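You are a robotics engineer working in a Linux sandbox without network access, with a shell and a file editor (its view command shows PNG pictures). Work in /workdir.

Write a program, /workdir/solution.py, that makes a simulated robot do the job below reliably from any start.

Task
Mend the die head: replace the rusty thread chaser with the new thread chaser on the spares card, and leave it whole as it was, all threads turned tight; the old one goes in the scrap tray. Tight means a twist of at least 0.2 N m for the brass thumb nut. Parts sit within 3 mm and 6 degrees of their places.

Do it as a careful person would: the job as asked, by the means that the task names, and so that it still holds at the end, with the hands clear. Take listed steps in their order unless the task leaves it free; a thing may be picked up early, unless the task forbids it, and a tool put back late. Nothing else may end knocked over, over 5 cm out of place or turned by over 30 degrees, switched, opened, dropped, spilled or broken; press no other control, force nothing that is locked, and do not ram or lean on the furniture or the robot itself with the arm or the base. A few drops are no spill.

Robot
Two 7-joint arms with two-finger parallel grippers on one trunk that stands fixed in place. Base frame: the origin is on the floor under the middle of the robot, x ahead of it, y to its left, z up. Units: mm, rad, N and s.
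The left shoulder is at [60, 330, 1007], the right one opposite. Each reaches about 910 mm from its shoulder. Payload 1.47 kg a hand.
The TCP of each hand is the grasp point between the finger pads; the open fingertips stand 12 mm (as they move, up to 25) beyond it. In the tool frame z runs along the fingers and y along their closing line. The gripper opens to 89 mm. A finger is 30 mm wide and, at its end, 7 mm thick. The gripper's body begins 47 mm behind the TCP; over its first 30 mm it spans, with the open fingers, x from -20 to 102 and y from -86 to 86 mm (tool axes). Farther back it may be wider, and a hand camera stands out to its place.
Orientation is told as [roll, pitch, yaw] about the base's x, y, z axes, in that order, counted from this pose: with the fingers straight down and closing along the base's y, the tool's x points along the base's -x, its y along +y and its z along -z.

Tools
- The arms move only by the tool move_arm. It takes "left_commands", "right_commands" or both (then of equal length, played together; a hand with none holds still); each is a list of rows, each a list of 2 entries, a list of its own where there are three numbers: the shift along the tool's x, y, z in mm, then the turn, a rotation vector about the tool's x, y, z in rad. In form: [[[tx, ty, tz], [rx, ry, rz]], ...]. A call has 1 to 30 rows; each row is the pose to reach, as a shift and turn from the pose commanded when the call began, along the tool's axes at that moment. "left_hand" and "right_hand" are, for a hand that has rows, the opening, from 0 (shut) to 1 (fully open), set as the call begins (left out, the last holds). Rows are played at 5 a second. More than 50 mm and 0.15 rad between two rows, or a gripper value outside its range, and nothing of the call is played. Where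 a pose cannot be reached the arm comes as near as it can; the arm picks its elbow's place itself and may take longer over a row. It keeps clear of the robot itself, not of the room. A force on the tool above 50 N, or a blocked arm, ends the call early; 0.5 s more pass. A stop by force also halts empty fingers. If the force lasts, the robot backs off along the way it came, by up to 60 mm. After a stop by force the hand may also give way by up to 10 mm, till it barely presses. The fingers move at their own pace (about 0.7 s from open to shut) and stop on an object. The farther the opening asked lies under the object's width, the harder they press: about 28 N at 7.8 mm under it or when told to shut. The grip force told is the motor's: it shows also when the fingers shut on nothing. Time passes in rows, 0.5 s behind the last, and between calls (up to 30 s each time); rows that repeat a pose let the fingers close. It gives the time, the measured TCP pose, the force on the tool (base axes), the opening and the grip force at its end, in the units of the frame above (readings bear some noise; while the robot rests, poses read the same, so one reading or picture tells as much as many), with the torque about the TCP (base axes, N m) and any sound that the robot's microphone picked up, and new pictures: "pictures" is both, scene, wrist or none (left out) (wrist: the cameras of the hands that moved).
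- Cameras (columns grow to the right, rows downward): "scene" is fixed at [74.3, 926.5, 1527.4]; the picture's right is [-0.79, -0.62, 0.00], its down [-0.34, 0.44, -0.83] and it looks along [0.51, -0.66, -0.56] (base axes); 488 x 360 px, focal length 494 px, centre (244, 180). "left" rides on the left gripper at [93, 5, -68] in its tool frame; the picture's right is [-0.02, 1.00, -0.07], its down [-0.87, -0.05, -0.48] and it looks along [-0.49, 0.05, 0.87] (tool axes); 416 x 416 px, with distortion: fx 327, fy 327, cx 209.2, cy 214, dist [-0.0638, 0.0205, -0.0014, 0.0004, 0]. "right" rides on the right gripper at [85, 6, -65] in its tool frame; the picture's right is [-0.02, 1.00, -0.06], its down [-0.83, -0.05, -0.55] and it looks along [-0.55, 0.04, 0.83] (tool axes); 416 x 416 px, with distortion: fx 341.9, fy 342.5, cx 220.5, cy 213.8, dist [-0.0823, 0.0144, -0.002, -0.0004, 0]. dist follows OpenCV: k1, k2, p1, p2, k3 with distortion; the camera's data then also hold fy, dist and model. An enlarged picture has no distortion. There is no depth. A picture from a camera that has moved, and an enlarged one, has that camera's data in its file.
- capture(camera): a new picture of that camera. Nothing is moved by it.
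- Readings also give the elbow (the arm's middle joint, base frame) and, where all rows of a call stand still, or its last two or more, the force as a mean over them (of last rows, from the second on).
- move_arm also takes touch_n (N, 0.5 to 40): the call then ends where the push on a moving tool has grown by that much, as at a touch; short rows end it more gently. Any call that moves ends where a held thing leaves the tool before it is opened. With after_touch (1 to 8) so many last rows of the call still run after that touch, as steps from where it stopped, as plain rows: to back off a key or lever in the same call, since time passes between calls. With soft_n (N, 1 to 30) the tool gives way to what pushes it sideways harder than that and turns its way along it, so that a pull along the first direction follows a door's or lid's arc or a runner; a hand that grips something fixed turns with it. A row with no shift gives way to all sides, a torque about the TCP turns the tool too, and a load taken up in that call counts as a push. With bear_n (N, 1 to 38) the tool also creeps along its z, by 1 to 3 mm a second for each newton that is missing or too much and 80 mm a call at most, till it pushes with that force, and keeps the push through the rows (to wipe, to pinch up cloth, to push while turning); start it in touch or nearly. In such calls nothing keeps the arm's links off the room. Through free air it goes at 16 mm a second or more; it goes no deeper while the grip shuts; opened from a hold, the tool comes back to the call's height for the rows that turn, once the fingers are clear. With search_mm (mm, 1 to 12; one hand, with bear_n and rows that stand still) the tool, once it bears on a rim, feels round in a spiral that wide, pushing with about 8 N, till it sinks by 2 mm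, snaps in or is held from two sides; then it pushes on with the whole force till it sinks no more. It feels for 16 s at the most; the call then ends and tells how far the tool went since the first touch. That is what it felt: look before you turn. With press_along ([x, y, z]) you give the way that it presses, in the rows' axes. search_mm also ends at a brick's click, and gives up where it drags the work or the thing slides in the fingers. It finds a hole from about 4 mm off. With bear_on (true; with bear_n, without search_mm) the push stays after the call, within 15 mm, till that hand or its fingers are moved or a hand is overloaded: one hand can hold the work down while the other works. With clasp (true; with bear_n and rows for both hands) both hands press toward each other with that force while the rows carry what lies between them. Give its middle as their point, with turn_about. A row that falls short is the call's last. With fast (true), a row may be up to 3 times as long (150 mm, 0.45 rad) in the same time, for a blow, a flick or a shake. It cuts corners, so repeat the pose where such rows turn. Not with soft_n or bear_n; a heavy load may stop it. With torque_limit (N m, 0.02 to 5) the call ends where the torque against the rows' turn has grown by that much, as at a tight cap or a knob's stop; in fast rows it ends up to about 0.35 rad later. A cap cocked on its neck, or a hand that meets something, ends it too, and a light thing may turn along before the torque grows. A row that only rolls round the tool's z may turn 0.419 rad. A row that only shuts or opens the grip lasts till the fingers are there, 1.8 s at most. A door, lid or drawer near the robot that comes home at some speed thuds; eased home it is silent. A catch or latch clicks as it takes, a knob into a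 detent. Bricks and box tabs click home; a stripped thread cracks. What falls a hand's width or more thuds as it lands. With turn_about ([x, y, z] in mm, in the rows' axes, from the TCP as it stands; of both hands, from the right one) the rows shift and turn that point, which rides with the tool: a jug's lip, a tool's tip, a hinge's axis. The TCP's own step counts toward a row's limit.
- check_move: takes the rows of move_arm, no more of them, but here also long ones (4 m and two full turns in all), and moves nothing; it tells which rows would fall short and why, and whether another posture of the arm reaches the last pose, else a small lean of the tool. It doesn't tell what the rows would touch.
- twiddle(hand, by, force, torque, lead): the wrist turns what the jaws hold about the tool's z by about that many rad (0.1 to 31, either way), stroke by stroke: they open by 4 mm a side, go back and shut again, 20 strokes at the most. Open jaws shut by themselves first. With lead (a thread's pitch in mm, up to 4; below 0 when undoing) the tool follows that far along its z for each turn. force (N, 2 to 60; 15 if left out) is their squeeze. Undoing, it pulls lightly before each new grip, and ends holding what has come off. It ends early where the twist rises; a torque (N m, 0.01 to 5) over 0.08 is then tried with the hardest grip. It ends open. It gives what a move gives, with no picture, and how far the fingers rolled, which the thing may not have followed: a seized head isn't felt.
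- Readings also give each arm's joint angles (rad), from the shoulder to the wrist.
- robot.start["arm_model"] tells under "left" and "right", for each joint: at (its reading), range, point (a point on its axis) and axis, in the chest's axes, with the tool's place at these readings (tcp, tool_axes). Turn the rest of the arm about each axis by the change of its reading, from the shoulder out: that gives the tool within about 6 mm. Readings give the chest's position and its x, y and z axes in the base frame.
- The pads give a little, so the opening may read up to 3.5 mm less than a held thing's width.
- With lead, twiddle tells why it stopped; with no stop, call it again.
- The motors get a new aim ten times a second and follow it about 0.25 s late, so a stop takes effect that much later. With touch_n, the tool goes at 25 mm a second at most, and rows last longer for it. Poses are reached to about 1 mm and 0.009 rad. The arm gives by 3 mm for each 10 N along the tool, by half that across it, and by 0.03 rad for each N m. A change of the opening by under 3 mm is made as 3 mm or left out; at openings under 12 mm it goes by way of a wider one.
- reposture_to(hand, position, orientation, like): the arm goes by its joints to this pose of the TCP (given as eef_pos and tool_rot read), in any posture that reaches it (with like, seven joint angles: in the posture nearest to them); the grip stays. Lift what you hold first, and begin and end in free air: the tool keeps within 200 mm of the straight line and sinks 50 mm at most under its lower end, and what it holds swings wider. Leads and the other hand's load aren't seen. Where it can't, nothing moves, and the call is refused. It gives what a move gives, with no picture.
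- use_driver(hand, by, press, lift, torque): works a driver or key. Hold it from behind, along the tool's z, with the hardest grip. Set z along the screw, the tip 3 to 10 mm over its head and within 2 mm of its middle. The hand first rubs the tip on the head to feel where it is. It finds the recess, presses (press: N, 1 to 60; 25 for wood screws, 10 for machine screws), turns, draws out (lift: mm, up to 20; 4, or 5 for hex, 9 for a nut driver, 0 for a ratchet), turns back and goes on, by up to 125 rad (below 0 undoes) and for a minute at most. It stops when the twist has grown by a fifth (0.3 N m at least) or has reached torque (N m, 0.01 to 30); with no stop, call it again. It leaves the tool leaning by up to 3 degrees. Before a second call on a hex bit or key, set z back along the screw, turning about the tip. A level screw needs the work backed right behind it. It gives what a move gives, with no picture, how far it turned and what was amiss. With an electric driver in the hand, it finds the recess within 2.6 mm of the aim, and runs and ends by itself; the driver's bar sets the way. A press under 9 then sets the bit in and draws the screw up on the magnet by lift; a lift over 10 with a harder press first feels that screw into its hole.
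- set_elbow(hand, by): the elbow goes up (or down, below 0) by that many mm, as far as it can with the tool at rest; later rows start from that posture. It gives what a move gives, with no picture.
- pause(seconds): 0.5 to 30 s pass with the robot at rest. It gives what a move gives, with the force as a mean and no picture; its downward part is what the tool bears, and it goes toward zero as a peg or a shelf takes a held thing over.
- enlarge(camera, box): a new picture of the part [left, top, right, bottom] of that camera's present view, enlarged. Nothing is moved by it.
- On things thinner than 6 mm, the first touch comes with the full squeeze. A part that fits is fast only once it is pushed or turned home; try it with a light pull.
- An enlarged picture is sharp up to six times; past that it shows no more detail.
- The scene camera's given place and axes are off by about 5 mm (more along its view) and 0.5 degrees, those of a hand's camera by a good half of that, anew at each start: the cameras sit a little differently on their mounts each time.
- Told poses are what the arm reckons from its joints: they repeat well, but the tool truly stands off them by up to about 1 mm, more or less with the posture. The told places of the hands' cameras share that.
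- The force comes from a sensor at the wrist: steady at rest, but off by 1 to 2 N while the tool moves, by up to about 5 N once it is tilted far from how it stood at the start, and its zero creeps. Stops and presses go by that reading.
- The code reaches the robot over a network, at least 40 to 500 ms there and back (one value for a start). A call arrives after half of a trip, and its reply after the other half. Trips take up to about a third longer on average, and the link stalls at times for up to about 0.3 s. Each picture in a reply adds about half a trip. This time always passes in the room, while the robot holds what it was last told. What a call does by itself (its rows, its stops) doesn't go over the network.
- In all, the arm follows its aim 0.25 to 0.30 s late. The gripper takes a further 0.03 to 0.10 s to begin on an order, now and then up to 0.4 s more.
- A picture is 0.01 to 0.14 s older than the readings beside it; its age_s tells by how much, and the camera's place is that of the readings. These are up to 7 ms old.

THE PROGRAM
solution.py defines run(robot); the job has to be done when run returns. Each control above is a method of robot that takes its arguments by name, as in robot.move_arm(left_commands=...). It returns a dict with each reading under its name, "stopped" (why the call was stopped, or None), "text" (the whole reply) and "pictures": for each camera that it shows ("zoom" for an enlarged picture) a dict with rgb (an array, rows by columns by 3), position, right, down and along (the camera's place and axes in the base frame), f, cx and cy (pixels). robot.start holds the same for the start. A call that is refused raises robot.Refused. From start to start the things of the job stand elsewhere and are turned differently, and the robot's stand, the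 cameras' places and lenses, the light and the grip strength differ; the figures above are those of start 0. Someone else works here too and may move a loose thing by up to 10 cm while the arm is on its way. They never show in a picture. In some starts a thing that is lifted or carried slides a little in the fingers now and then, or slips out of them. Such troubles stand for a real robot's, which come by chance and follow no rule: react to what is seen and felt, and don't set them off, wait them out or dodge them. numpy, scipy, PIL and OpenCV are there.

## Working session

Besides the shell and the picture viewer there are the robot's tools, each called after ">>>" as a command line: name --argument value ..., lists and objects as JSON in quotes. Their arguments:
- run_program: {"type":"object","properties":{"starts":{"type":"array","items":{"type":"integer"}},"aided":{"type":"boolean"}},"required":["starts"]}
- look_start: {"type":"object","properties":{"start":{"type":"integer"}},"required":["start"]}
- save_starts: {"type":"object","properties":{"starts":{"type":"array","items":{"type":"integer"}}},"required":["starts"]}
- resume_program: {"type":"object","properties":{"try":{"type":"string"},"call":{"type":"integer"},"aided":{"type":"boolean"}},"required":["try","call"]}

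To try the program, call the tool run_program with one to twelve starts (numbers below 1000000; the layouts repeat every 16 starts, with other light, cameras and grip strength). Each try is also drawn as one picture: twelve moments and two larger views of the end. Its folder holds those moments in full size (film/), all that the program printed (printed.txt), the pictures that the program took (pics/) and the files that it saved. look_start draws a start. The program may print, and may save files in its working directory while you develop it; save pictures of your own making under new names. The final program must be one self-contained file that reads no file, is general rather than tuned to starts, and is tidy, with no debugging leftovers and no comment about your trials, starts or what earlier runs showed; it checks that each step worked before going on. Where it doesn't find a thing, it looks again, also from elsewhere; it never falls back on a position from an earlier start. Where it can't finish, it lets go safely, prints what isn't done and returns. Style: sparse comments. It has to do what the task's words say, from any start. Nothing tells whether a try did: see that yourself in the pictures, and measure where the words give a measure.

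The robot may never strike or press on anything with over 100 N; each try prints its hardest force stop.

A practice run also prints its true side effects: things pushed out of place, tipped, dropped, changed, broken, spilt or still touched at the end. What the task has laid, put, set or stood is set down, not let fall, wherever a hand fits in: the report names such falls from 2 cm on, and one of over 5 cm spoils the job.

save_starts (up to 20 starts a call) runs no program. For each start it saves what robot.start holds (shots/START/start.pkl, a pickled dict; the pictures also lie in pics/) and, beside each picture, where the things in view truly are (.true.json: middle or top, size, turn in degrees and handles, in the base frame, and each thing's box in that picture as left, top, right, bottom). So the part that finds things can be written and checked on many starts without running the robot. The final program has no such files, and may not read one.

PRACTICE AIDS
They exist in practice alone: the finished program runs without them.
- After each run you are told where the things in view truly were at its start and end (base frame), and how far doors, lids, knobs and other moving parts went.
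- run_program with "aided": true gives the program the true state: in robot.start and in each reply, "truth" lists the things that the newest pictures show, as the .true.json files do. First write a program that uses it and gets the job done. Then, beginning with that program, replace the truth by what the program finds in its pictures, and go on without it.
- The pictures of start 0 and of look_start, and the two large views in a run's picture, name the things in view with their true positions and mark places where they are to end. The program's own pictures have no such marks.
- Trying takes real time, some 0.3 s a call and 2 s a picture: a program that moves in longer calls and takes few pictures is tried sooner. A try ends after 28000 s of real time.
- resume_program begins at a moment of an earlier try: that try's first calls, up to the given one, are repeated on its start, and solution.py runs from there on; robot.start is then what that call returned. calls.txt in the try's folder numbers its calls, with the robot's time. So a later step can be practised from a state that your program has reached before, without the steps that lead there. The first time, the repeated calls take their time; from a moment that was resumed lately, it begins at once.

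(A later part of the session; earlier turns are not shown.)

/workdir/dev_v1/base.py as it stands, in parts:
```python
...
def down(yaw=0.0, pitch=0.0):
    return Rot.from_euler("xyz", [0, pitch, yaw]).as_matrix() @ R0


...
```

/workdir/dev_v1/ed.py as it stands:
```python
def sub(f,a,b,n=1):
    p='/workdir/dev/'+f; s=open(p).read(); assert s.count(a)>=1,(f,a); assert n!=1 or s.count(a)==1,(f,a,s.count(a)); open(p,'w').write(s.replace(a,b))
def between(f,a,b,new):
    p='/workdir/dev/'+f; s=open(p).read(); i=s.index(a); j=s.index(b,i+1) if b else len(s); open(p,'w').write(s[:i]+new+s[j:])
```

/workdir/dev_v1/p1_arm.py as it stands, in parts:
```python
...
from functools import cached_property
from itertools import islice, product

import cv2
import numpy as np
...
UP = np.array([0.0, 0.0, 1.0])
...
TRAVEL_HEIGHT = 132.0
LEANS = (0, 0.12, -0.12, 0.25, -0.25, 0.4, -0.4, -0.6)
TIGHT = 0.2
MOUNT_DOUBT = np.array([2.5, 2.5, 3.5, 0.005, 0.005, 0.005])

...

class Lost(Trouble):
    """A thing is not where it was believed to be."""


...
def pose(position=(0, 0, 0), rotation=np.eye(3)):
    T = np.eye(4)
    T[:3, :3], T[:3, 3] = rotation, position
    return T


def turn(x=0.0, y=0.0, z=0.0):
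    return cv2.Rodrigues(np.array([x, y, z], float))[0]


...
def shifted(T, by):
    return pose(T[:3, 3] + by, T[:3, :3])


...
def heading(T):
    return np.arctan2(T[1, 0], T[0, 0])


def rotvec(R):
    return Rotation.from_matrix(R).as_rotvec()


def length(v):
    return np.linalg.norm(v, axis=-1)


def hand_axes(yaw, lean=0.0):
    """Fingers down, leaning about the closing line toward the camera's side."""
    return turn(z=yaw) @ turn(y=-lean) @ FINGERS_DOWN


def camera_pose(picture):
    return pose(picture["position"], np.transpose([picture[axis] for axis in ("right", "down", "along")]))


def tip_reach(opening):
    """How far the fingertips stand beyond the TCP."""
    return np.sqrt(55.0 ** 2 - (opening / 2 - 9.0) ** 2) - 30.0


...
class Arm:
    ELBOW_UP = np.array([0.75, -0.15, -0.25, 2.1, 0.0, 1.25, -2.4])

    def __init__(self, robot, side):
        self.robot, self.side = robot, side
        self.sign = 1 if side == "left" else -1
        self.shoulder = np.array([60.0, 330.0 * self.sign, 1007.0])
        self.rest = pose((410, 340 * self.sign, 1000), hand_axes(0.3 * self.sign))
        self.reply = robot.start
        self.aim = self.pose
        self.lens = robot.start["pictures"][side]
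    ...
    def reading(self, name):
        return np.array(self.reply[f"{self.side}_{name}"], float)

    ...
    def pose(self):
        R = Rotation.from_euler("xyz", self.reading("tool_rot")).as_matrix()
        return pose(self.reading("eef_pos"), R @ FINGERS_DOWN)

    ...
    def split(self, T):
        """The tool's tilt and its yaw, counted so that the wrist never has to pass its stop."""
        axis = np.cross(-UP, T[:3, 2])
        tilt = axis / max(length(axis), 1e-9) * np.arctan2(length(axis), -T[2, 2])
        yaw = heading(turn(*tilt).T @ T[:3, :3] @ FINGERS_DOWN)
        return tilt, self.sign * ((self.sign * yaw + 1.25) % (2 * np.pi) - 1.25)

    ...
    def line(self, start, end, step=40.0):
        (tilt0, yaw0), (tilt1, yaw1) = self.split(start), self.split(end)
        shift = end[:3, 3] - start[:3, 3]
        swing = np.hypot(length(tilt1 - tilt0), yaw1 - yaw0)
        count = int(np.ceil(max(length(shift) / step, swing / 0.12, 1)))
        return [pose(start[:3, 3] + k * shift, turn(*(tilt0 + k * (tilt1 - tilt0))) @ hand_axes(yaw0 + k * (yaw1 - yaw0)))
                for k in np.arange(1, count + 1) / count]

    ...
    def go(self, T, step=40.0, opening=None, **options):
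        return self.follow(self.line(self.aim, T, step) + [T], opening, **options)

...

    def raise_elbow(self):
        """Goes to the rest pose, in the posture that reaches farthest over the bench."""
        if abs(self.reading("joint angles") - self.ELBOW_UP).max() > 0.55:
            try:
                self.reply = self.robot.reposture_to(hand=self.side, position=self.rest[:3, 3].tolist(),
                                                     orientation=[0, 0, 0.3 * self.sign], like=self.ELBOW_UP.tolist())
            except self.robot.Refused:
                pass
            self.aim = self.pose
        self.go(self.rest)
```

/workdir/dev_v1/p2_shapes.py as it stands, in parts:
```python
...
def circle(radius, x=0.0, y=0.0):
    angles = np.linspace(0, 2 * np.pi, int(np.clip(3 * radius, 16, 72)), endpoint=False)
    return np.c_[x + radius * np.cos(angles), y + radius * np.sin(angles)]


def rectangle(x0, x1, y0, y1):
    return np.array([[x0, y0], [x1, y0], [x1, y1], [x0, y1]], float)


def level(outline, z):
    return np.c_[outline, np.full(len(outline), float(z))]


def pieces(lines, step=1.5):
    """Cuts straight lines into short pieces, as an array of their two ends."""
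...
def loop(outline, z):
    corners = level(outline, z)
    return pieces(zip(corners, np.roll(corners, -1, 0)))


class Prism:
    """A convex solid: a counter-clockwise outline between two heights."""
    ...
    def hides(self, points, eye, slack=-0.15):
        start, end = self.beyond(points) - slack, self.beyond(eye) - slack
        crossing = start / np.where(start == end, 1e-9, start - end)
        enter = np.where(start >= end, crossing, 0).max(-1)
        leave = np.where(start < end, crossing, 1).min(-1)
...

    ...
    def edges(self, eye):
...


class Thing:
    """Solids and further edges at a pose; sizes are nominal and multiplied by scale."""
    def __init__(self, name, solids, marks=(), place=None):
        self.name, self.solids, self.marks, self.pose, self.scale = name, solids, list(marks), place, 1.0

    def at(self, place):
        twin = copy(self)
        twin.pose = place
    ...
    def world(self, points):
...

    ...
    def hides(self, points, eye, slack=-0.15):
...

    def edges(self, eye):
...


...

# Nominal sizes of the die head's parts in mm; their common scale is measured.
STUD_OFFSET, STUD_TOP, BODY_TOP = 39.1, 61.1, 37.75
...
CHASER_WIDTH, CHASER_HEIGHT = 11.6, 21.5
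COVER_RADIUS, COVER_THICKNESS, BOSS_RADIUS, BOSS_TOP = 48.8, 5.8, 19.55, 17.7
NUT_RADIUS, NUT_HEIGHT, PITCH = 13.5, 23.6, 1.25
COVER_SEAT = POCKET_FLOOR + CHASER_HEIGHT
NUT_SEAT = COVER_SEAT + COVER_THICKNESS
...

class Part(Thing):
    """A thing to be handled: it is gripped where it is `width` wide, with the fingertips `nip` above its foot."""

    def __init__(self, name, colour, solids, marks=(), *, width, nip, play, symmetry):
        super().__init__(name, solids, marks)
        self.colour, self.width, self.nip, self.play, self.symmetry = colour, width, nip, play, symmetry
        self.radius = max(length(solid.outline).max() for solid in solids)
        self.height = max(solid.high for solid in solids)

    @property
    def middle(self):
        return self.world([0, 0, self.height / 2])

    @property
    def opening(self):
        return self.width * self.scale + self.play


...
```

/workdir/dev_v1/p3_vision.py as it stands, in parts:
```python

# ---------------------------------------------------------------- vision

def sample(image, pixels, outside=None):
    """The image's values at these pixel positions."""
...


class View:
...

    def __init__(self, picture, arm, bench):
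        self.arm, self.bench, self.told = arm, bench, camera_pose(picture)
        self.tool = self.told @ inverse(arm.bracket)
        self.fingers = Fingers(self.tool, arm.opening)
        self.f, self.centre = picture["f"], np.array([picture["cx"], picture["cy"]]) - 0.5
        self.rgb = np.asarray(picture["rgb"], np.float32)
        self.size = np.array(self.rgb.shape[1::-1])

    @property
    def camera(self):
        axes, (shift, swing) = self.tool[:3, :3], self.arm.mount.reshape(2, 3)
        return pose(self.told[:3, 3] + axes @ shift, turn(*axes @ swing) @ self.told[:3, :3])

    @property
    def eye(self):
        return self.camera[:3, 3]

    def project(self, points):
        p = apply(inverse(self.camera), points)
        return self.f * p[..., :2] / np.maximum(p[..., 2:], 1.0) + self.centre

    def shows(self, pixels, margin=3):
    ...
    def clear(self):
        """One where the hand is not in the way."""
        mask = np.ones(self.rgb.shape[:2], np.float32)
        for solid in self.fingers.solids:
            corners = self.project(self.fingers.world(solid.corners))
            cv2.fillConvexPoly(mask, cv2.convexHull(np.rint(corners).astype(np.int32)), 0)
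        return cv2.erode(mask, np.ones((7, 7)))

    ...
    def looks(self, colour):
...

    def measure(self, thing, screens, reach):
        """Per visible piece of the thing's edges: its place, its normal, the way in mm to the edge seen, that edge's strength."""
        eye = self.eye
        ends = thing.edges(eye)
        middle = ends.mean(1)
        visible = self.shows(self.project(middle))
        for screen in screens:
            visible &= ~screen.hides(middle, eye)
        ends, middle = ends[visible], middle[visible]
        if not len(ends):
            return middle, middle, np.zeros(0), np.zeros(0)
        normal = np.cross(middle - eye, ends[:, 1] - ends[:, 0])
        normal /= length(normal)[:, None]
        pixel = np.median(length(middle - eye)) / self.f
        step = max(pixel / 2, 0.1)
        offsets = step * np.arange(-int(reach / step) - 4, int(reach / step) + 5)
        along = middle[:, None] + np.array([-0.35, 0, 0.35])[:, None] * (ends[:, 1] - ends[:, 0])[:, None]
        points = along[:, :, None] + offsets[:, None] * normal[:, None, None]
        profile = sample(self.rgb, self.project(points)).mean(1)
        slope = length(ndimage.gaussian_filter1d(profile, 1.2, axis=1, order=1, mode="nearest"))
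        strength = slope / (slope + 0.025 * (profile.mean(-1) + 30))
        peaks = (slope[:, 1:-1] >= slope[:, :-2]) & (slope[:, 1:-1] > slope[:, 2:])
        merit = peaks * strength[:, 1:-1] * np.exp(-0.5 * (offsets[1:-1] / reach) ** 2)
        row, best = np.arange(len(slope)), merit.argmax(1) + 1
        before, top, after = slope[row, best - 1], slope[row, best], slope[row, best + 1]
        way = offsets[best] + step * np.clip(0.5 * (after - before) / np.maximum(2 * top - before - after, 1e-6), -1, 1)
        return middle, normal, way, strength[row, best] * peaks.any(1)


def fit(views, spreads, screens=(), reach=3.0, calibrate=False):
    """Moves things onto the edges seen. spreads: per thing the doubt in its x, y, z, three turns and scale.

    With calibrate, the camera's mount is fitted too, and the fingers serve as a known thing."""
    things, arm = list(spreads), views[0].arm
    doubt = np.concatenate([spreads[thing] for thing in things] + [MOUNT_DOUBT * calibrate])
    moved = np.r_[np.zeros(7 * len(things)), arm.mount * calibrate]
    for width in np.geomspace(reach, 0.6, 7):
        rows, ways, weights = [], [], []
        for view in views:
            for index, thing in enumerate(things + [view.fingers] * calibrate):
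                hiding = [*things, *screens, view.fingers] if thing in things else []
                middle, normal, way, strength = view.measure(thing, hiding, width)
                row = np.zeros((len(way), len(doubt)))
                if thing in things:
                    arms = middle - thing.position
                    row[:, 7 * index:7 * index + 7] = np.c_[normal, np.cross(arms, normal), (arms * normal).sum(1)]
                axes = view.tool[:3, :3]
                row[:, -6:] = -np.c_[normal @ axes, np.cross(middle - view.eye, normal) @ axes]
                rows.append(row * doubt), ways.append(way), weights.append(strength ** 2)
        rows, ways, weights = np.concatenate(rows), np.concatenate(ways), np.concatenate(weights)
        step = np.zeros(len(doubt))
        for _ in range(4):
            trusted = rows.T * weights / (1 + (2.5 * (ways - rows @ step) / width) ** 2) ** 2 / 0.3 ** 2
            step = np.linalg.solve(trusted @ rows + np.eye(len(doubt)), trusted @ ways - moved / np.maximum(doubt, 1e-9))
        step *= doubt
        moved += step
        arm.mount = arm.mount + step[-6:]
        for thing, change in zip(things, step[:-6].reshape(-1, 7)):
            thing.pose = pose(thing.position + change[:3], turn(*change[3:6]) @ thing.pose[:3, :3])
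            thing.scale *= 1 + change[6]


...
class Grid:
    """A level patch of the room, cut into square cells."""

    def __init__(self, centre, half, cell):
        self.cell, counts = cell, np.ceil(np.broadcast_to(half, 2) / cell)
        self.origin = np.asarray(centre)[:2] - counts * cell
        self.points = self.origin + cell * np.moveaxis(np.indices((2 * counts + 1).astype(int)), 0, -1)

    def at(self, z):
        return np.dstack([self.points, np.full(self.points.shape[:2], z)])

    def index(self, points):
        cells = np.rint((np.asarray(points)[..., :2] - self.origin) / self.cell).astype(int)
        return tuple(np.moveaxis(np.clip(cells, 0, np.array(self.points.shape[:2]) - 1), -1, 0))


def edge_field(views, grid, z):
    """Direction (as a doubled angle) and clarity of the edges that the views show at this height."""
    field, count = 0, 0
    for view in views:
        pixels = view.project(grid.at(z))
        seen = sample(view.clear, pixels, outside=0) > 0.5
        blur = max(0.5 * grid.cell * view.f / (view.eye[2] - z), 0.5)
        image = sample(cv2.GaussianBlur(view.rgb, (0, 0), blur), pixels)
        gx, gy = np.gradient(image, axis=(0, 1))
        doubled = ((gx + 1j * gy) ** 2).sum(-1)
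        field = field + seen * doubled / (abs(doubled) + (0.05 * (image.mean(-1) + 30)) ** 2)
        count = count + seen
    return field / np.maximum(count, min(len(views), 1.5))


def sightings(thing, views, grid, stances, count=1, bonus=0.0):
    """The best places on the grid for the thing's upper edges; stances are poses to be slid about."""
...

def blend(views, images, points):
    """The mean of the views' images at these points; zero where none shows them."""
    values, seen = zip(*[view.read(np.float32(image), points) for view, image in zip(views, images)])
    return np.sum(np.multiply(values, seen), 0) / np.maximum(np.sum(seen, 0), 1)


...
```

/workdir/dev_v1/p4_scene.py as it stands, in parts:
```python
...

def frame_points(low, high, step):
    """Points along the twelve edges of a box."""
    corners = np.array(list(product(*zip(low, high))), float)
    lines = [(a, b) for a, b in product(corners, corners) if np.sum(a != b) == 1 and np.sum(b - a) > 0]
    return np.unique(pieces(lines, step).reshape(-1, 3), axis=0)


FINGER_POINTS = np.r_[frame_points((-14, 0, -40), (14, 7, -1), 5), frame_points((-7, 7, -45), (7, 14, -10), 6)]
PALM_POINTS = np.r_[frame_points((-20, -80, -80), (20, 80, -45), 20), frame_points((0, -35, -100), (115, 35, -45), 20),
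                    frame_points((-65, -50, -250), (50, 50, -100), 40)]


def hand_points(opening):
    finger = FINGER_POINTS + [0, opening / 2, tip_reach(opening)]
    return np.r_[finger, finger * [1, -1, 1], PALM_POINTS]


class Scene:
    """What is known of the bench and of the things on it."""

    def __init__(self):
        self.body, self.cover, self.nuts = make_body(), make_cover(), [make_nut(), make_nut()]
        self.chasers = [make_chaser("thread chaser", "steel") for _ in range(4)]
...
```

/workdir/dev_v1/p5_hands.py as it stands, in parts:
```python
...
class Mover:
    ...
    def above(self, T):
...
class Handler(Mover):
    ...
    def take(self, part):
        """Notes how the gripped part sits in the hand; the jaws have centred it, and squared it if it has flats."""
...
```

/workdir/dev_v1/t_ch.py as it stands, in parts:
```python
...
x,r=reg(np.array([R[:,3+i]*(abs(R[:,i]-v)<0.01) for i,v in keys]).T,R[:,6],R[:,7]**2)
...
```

View /workdir/pics/m.png

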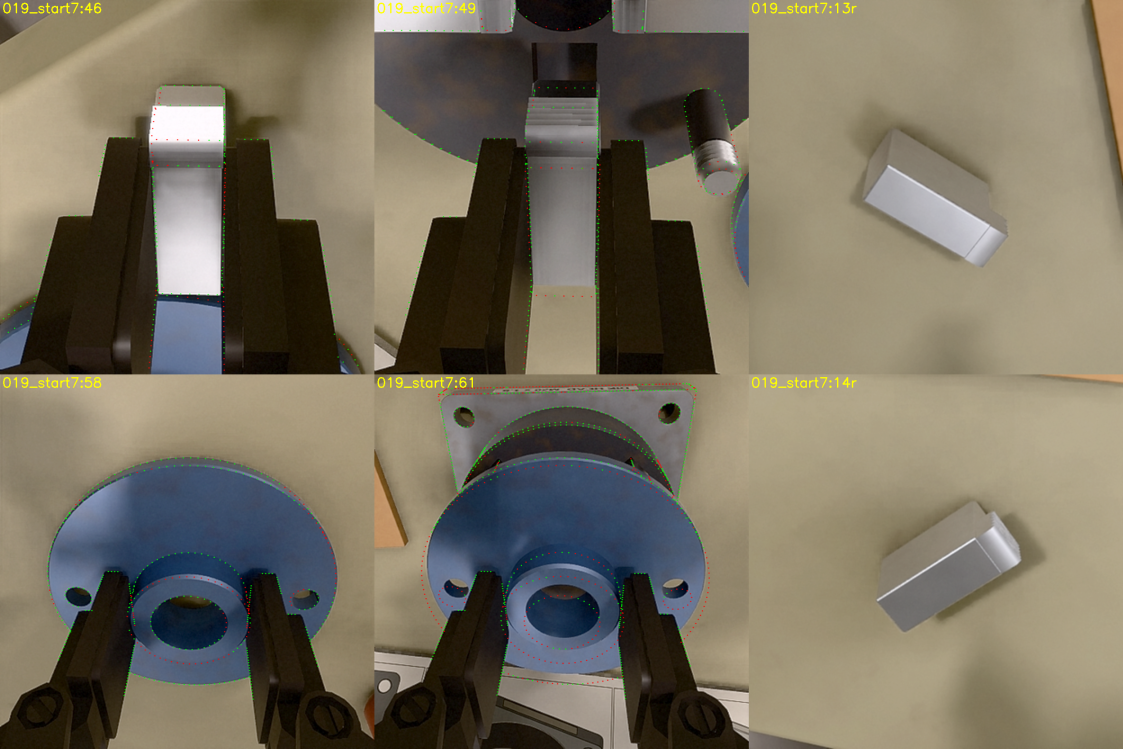

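```bash
cd /workdir/dev && cat > /tmp/e1.py <<'E'
from ed import *
sub('p1_arm.py','''from itertools import islice, product
''','''from itertools import islice, product
from typing import NamedTuple
''')
sub('p1_arm.py','''LEANS = (0, 0.12, -0.12, 0.25, -0.25, 0.4, -0.4, -0.6)
''','''LEANS = (0, 0.12, -0.12, 0.25, -0.25, 0.4, -0.4, -0.6)
YAWS = np.arange(12) * np.pi / 6
''')
between('p1_arm.py','class Lost(Trouble):','# ------','''class Missing(Trouble):
    """A thing was looked for everywhere in vain."""


''')
sub('p1_arm.py','''def rotvec(R):''','''def tilt_of(T):
    return np.arccos(np.clip(T[2, 2], -1, 1))


def swing_between(a, b):
    """The shortest turn from one direction to another, as a rotation vector."""
    axis = np.cross(a, b)
    return axis / max(length(axis), 1e-9) * np.arctan2(length(axis), np.dot(a, b))


def rotvec(R):''')
sub('p1_arm.py','''    ELBOW_UP = np.array([0.75, -0.15, -0.25, 2.1, 0.0, 1.25, -2.4])
''','''    REST_POSTURE = np.array([-1.95, 0.85, 2.25, 2.32, -0.65, 1.46, -2.27])
''')
sub('p1_arm.py','''        axis = np.cross(-UP, T[:3, 2])
        tilt = axis / max(length(axis), 1e-9) * np.arctan2(length(axis), -T[2, 2])
''','''        tilt = swing_between(-UP, T[:3, 2])
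''')
between('p1_arm.py','    def raise_elbow(self):',None,'''    def lift_elbow(self):
        """Keeps the elbow from sagging inward."""
        joints = self.reading("joint angles")
        if joints[1] > 0 and joints[2] < -0.5:
            self.reply = self.robot.set_elbow(hand=self.side, by=200)

    def unwind(self):
        """Goes to the rest pose, in a posture that leaves all joints room for the work over the bench."""
        if abs(self.reading("joint angles") - self.REST_POSTURE).max() > 0.25:
            try:
                self.reply = self.robot.reposture_to(hand=self.side, position=self.rest[:3, 3].tolist(),
                                                     orientation=[0, 0, 0.3 * self.sign], like=self.REST_POSTURE.tolist())
                self.aim = self.pose
            except self.robot.Refused:
                self.go(self.rest)
''')

# ---- shapes
sub('p2_shapes.py','''        self.name, self.solids, self.marks, self.pose, self.scale = name, solids, list(marks), place, 1.0
''','''        self.name, self.solids, self.marks, self.pose, self.scale = name, solids, list(marks), place, 1.0
        self.corners = np.concatenate([solid.corners for solid in solids])
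        self.centre, self.size = (self.corners.min(0) + self.corners.max(0)) / 2, np.ptp(self.corners, axis=0)
''')
sub('p2_shapes.py','''    @property
    def position(self):
        return self.pose[:3, 3]
''','''    def around(self, middle, rotation):
        return self.at(pose(middle - rotation @ self.centre * self.scale, rotation))

    @property
    def position(self):
        return self.pose[:3, 3]

    @property
    def axes(self):
        return self.pose[:3, :3]

    @property
    def middle(self):
        return self.world(self.centre)

    @property
    def heights(self):
        return self.world(self.corners)[:, 2]
''')
sub('p2_shapes.py','''# Nominal sizes of''','''def frame_points(low, high, step):
    """Points along the twelve edges of a box."""
    corners = np.array(list(product(*zip(low, high))), float)
    lines = [(a, b) for a, b in product(corners, corners) if np.sum(a != b) == 1 and np.sum(b - a) > 0]
    return np.unique(pieces(lines, step).reshape(-1, 3), axis=0)


FINGER_POINTS = np.r_[frame_points((-14, 0, -40), (14, 7, -1), 5), frame_points((-7, 7, -45), (7, 14, -10), 6)]
PALM_POINTS = np.r_[frame_points((-20, -80, -80), (20, 80, -45), 20), frame_points((0, -35, -100), (115, 35, -45), 20),
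                    frame_points((-65, -50, -250), (50, 50, -100), 30), level(circle(115), -260)[::3]]


def finger_points(opening):
    finger = FINGER_POINTS + [0, opening / 2, tip_reach(opening)]
    return np.r_[finger, finger * [1, -1, 1]]


def hand_points(opening):
    return np.r_[finger_points(opening), PALM_POINTS]


# Nominal sizes of''')
between('p2_shapes.py','class Part(Thing):',None,'''def make_tray(x, y, place):
    walls = [rectangle(-x, 5 - x, -y, y), rectangle(x - 5, x, -y, y), rectangle(-x, x, -y, 5 - y), rectangle(-x, x, y - 5, y)]
    return Thing("scrap tray", [Prism(rectangle(-x, x, -y, y), 0, TRAY_FLOOR)] + [Prism(wall, 0, 26) for wall in walls], place=place)


class Grasp(NamedTuple):
    tool: np.ndarray  # in the part's frame
    width: float
    opening: float
    stance: np.ndarray  # in which the part can be set down from it


class Part(Thing):
    """A thing to be handled.

    pinches: where it can be gripped, as (frame, width), with the frame's y as the closing line.
    nip: how far above its foot the fingertips stay in the first, usual pinch.
    stances: the rotations in which it can rest, from upright to upside down.
    likenesses: the turns about its middle after which it looks much the same."""

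    def __init__(self, name, colour, solids, marks=(), *, pinches, nip, play, stances, likenesses):
        super().__init__(name, solids, marks)
        self.colour, self.pinches, self.nip, self.play, self.stances, self.likenesses = colour, pinches, nip, play, stances, likenesses
        self.radius = length(self.corners[:, :2]).max()
        self.is_round = len(solids[0].outline) > 4

    @property
    def stance(self):
        """The stance nearest to the present pose."""
        return max(self.stances, key=lambda stance: stance[2] @ self.axes[2])

    def resting(self, spot, rotation):
        twin = self.around(spot, rotation)
        return shifted(twin.pose, UP * (spot[2] - twin.heights.min()))

    def placements(self, spot, stance):
        return [self.resting(spot, turn(z=heading(self.pose) + yaw) @ stance) for yaw in YAWS]

    def grasp(self, yaw, lean):
        """The usual grasp, from above."""
        axes, width = hand_axes(yaw, lean), self.pinches[0][1] * self.scale
        corner = np.array([11 * np.sign(lean), 0, tip_reach(width) - 4])
        ahead = corner[0] * max(1 - abs(lean) / 0.7, 0)
        tool = pose(turn(z=yaw) @ [-ahead, 0, self.nip * self.scale + 4] - axes @ corner, axes)
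        return Grasp(tool, width, width + self.play, self.stances[0])

    def usual_grasps(self, leans=LEANS):
        yaws = YAWS if self.is_round else YAWS[::6]
        return [self.grasp(yaw, lean) for yaw in yaws for lean in leans] if tilt_of(self.pose) < 0.6 else []

    def grasps(self, stance):
        """The grasps that lift the part as it lies and can set it down in this stance."""
        grasps = self.usual_grasps() if stance is self.stances[0] else []
        if tilt_of(self.pose) < 0.1:
            return grasps
        ups = np.array([self.axes[2], stance[2]])
        floors = self.scale * (self.corners @ ups.T).min(0)
        across, deep = np.mgrid[-13:14, 1:8].reshape(2, -1)
        for (frame, width), angle, flip in product(self.pinches, np.arange(0, 6.28, np.pi / 32), (0, np.pi)):
            axes, width, point = frame[:3, :3] @ turn(y=angle) @ turn(z=flip), width * self.scale, frame[:3, 3] * self.scale
            rise = (ups @ axes).T
            if rise[2].max() > -0.35 or abs(rise[1]).max() > 0.6:
                continue
            lowest = np.minimum((finger_points(width) @ rise).min(0) - 2, (PALM_POINTS @ rise).min(0) - 9)
            on_pad = np.c_[across, 0 * deep, tip_reach(width) - deep]
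            fits = np.all(ups @ point - on_pad @ rise + lowest > floors, 1)
            if fits.any():
                cover = np.minimum(deep, 15 - abs(across)) + 0.1 * deep - 0.05 * abs(across)
                grasps.append(Grasp(pose(point - axes @ on_pad[fits][cover[fits].argmax()], axes), width, width + 8, stance))
        return grasps


def make_cover():
    solids = [Prism(circle(COVER_RADIUS), 0, COVER_THICKNESS), Prism(circle(BOSS_RADIUS), COVER_THICKNESS, BOSS_TOP)]
    marks = [loop(circle(12.1), BOSS_TOP)] + [loop(circle(4.8, x), COVER_THICKNESS) for x in (-STUD_OFFSET, STUD_OFFSET)]
    return Part("cover", "blue", solids, marks, pinches=[(pose((0, 0, 12)), 2 * BOSS_RADIUS)], nip=7.8, play=11,
                stances=[turn()], likenesses=[turn(z=yaw) for yaw in np.arange(0, 3.1, np.pi / 18)])


def make_nut():
    solids = [Prism(circle(7.8), 0, 13.7), Prism(circle(NUT_RADIUS), 13.7, NUT_HEIGHT)]
    pinches = [(pose((0, 0, 18.6)), 2 * NUT_RADIUS), (pose((0, 0, NUT_HEIGHT / 2), turn(x=np.pi / 2)), NUT_HEIGHT)]
    return Part("thumb nut", "brass", solids, pinches=pinches, nip=14.8, play=9,
                stances=[turn(y=tilt) for tilt in (0, 1.18, np.pi / 2, np.pi)], likenesses=[turn(), turn(y=np.pi)])


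def make_chaser(name):
    """The toothed nose points along -x."""
    solids = [Prism(rectangle(-14.4, 14.4, -5.52, 5.52), 0, 21.4), Prism(rectangle(-19.35, -14.4, -5.4, 5.4), 12.7, 21.4)]
    pinches = [(pose((0, 0, 15)), CHASER_WIDTH), (pose((-2.5, 0, 17), turn(z=np.pi / 2)), 34.2),
               (pose((0, 0, CHASER_HEIGHT / 2), turn(x=np.pi / 2)), CHASER_HEIGHT)]
    return Part(name, "steel", solids, pinches=pinches, nip=13.3, play=5,
                stances=[turn(), turn(y=np.pi / 2), turn(x=np.pi / 2), turn(x=-np.pi / 2), turn(x=np.pi)],
                likenesses=[turn(), turn(x=np.pi), turn(y=np.pi), turn(z=np.pi)])
''')
sub('p2_shapes.py','''COVER_SEAT = POCKET''','''TRAY_FLOOR = 4.0
COVER_SEAT = POCKET''')

# ---- vision
sub('p3_vision.py','''    def __init__(self, picture, arm, bench):
        self.arm, self.bench, self.told = arm, bench, camera_pose(picture)''','''    def __init__(self, picture, arm, bench, load=None):
        self.arm, self.bench, self.load, self.told = arm, bench, load, camera_pose(picture)''')
between('p3_vision.py','        """One where the hand is not in the way."""','        return cv2.erode','''        """One where neither the hand nor its load is in the way."""
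        mask = np.ones(self.rgb.shape[:2], np.float32)
        for thing in filter(None, (self.fingers, self.load)):
            for solid in thing.solids:
                corners = self.project(thing.world(solid.corners))
                cv2.fillConvexPoly(mask, cv2.convexHull(np.rint(corners).astype(np.int32)), 0)
''')
sub('p3_vision.py','''    def measure(self, thing, screens, reach):''','''    def edge_field(self, lattice):
        """Direction (as a doubled angle) and clarity of the picture's edges on a grid of pixels."""
        image = sample(cv2.GaussianBlur(self.rgb, (0, 0), max(0.6 * lattice.cell, 0.5)), lattice.points)
        gx, gy = np.gradient(image, axis=(0, 1))
        doubled = ((gx + 1j * gy) ** 2).sum(-1)
        return sample(self.clear, lattice.points, outside=0) * doubled / (abs(doubled) + (0.05 * (image.mean(-1) + 30)) ** 2)

    def match(self, thing, field, cell):
        """How well the thing's edges agree with an edge field, with its middle at each of the field's cells."""
        eye = self.eye
        ends = thing.edges(eye)
        ends = self.project(ends[~thing.hides(ends.mean(1), eye)]) - self.project(thing.middle)
        along = (ends[:, 1] - ends[:, 0]) @ [1, 1j] + 1e-9
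        patch = Grid((0, 0), abs(ends).max((0, 1)), cell)
        kernel = np.zeros(patch.points.shape[:2], complex)
        np.add.at(kernel, patch.index(ends.mean(1)), -along ** 2 / abs(along) / abs(along).sum())
        return sum(cv2.filter2D(np.float32(part(field)), -1, np.float32(part(kernel))) for part in (np.real, np.imag))

    def measure(self, thing, screens, reach):''')
sub('p3_vision.py','''def fit(views, spreads, screens=(), reach=3.0, calibrate=False):
    """Moves things onto the edges seen. spreads: per thing the doubt in its x, y, z, three turns and scale.
''','''def fit(views, spreads, screens=(), reach=3.0, calibrate=False, frame=np.eye(3)):
    """Moves things onto the edges seen. spreads: per thing the doubt along and about the frame's axes, and in its scale.
''')
sub('p3_vision.py','np.c_[normal, np.cross(arms, normal), (arms * normal).sum(1)]','np.c_[normal @ frame, np.cross(arms, normal) @ frame, (arms * normal).sum(1)]')
sub('p3_vision.py','thing.pose = pose(thing.position + change[:3], turn(*change[3:6]) @ thing.pose[:3, :3])','thing.pose = pose(thing.position + frame @ change[:3], turn(*frame @ change[3:6]) @ thing.axes)')
sub('p3_vision.py','''    def index(self, points):''','''    def stacked(self, heights):
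        return np.concatenate([self.at(z).reshape(-1, 3) for z in heights])

    def index(self, points):''')
sub('p3_vision.py','"""A level patch of the room, cut into square cells."""','"""A level patch of the room, or a patch of a picture, cut into square cells."""')
between('p3_vision.py','def edge_field(views, grid, z):','def blend(','''def sightings(thing, views, rotations, places, screens=(), colour=None, cell=1.4):
    """For each rotation the thing at the best of these places for its middle, as (score, thing), the best first."""
    centre, sources, base = places.mean(0), [], 0.0
    for view in views:
        pixels, step = view.project(places), cell * view.f / length(centre - view.eye)
        seen = view.shows(pixels)
        for screen in [view.fingers, *screens]:
            seen[seen] = ~screen.hides(places[seen], view.eye, -2)
        if seen.any():
            low, high = pixels[seen].min(0), pixels[seen].max(0)
            lattice = Grid((low + high) / 2, (high - low + length(thing.size) * step / cell) / 2, step)
            cells = np.ravel_multi_index(lattice.index(pixels), lattice.points.shape[:2])
            sources.append((view, view.edge_field(lattice), step, cells, np.float32(seen)))
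            if colour:
                share = cv2.GaussianBlur(sample(np.float32(view.looks(colour)), lattice.points), (0, 0), 0.15 * thing.size.max() / cell)
                base = base + 0.3 * seen * share.take(cells)
    count, found = np.maximum(sum(source[-1] for source in sources), 1.7), []
    for rotation in rotations if sources else ():
        twin = thing.around(centre, rotation)
        score = (base + sum(seen * view.match(twin, field, step).take(cells) for view, field, step, cells, seen in sources)) / count
        found.append((score.max(), thing.around(places[score.argmax()], rotation)))
    return sorted(found, key=lambda item: -item[0])


def distinct(things):
    """Leaves out things that fill much the same room as an earlier one."""
    kept = []
    for thing in things:
        shape = np.r_[thing.middle, (thing.axes * thing.size @ thing.axes.T).ravel() / 2]
        if all(length(shape - other) > 6 for other in kept):
            kept.append(shape)
            yield thing


def tumbled(part):
    """Rotations that cover, but for its likenesses, all ways in which the part may have fallen."""
    steepest = 0.8 if len(part.stances) == 1 else np.pi if part.is_round else np.pi / 2
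    for tilt in np.arange(0, steepest + 0.01, np.pi / 12):
        for bearing in np.linspace(0, 2 * np.pi, max(int(24 * np.sin(tilt)), 1), endpoint=False):
            for spin in [0] if part.is_round else YAWS / 2:
                yield turn(z=bearing) @ turn(y=tilt) @ turn(z=spin)


''')
E
python3 /tmp/e1.py 2>&1 || (cp /tmp/e1.py . && python3 e1.py; rm e1.py); cat t_find.py t_ch.py | head -70; sed -n 1,30p data.py
```

```text
Traceback (most recent call last):
  File "/tmp/e1.py", line 1, in <module>
    from ed import *
ModuleNotFoundError: No module named 'ed'
from lib import *
import time
for k in range(16):
    d,arms,V,s=ready(k); b=tpose(truth(d,'die head body')[0]); S=V[:6]; z0=b[2,3]
    t0=time.time(); cv=make_cover(); vs=[V[1],V[5]]
    f=sightings(cv,vs,Grid((680,0),(170,300),2),[upright(0,0,z) for z in np.arange(760,815,3)],2)
    P=tpose(truth(d,'die head cover')[0]); t1=time.time()
    out=[k,'cover',np.round([x[0] for x in f],2),(f[0][1]-P)[:3,3]]
    c=make_chaser('n'); c.scale=s; P=tpose(truth(d,'thread chaser',True)[0])@pose((2.4,0,0))
    f=sightings(c,S,Grid((690,b[1,3]),(190,380),1.2),[upright(0,0,z0,y) for y in np.radians(np.arange(0,180,7.5))],4); t2=time.time()
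    out+=['chaser']
    for sc,p in f:
        c.pose=p; fit(S,{c:np.array([3,3,1,0,0,.1,0])},reach=2); out+=[np.r_[sc,support(c,S),length(c.position-P[:3,3])].round(2)]
    out+=['flip']
    for vs in (V[-2:],V[-2:-1],V[-1:]):
        r=[]
        for Q in (P,P@upright(-4.95*s,0,0,np.pi)):
            c.pose=Q; fit(vs,{c:np.array([3,3,1,0,0,.1,0])},reach=2); r.append(support(c,vs))
        out+=[np.round([r[0],r[0]-r[1]],2)]
    print(*out,round(t1-t0,1),round(t2-t1,1))
from lib import *
import pickle
def reg(A,Y,W,lam=0.3):
    x=np.zeros(A.shape[1])
    for i in range(30):
        w=W/(1+((Y-A@x)/0.3)**2); x=np.linalg.solve((A.T*w)@A+np.eye(len(x))*lam,(A.T*w)@Y)
    return x,np.median(abs(Y-A@x))
M=pickle.load(open('mounts.pkl','rb')); ims=[]; R=[]
for k in range(16):
    d=load(k); arms,V=views_of(d)
    for n,a in arms.items(): a.mount=M[k][n]
    c=make_chaser('n'); c.scale=M[k]['s']/1.003; t=truth(d,'thread chaser',True)[0]; P=c.pose=tpose(t)@pose((2.4,0,0))
    vs=V[-2:]; fit(vs,{c:np.array([3,3,2,0,0,.03,0])},reach=2)
    print(k,(inverse(P)@c.pose)[:3,3],np.degrees(heading(inverse(P)@c.pose)).round(1))
    for v in vs:
        m,n,w,s=v.measure(c,[c],1); R.append(np.c_[c.local(m),n@c.pose[:3,:3],w/c.scale,s])
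    if k in(0,5,9): ims+=[draw(v,[c],z=3,box=(100,100,316,316),gamma=0.8) for v in vs]
R=np.concatenate(R); mont(ims,'/workdir/pics/m.png',3)
keys=[(0,v) for v in np.unique(np.concatenate([s.outline[:,0] for s in c.solids]))]+[(1,v) for v in np.unique(c.solids[0].outline[:,1])]+[(2,v) for s in c.solids for v in (s.low,s.high)]
x,r=reg(np.array([R[:,3+i]*(abs(R[:,i]-v)<0.01) for i,v in keys]).T,R[:,6],R[:,7]**2)
print([(i,float(v),round(float(v+d),2)) for (i,v),d in zip(keys,x)],r)
import pickle,glob
def load(k):
    d=pickle.load(open(glob.glob(f'/workdir/runs/01[67]_start{k}/data.pkl')[0],'rb')); d['start']=pickle.load(open(f'/workdir/shots/{k}/start.pkl','rb')); return d
```

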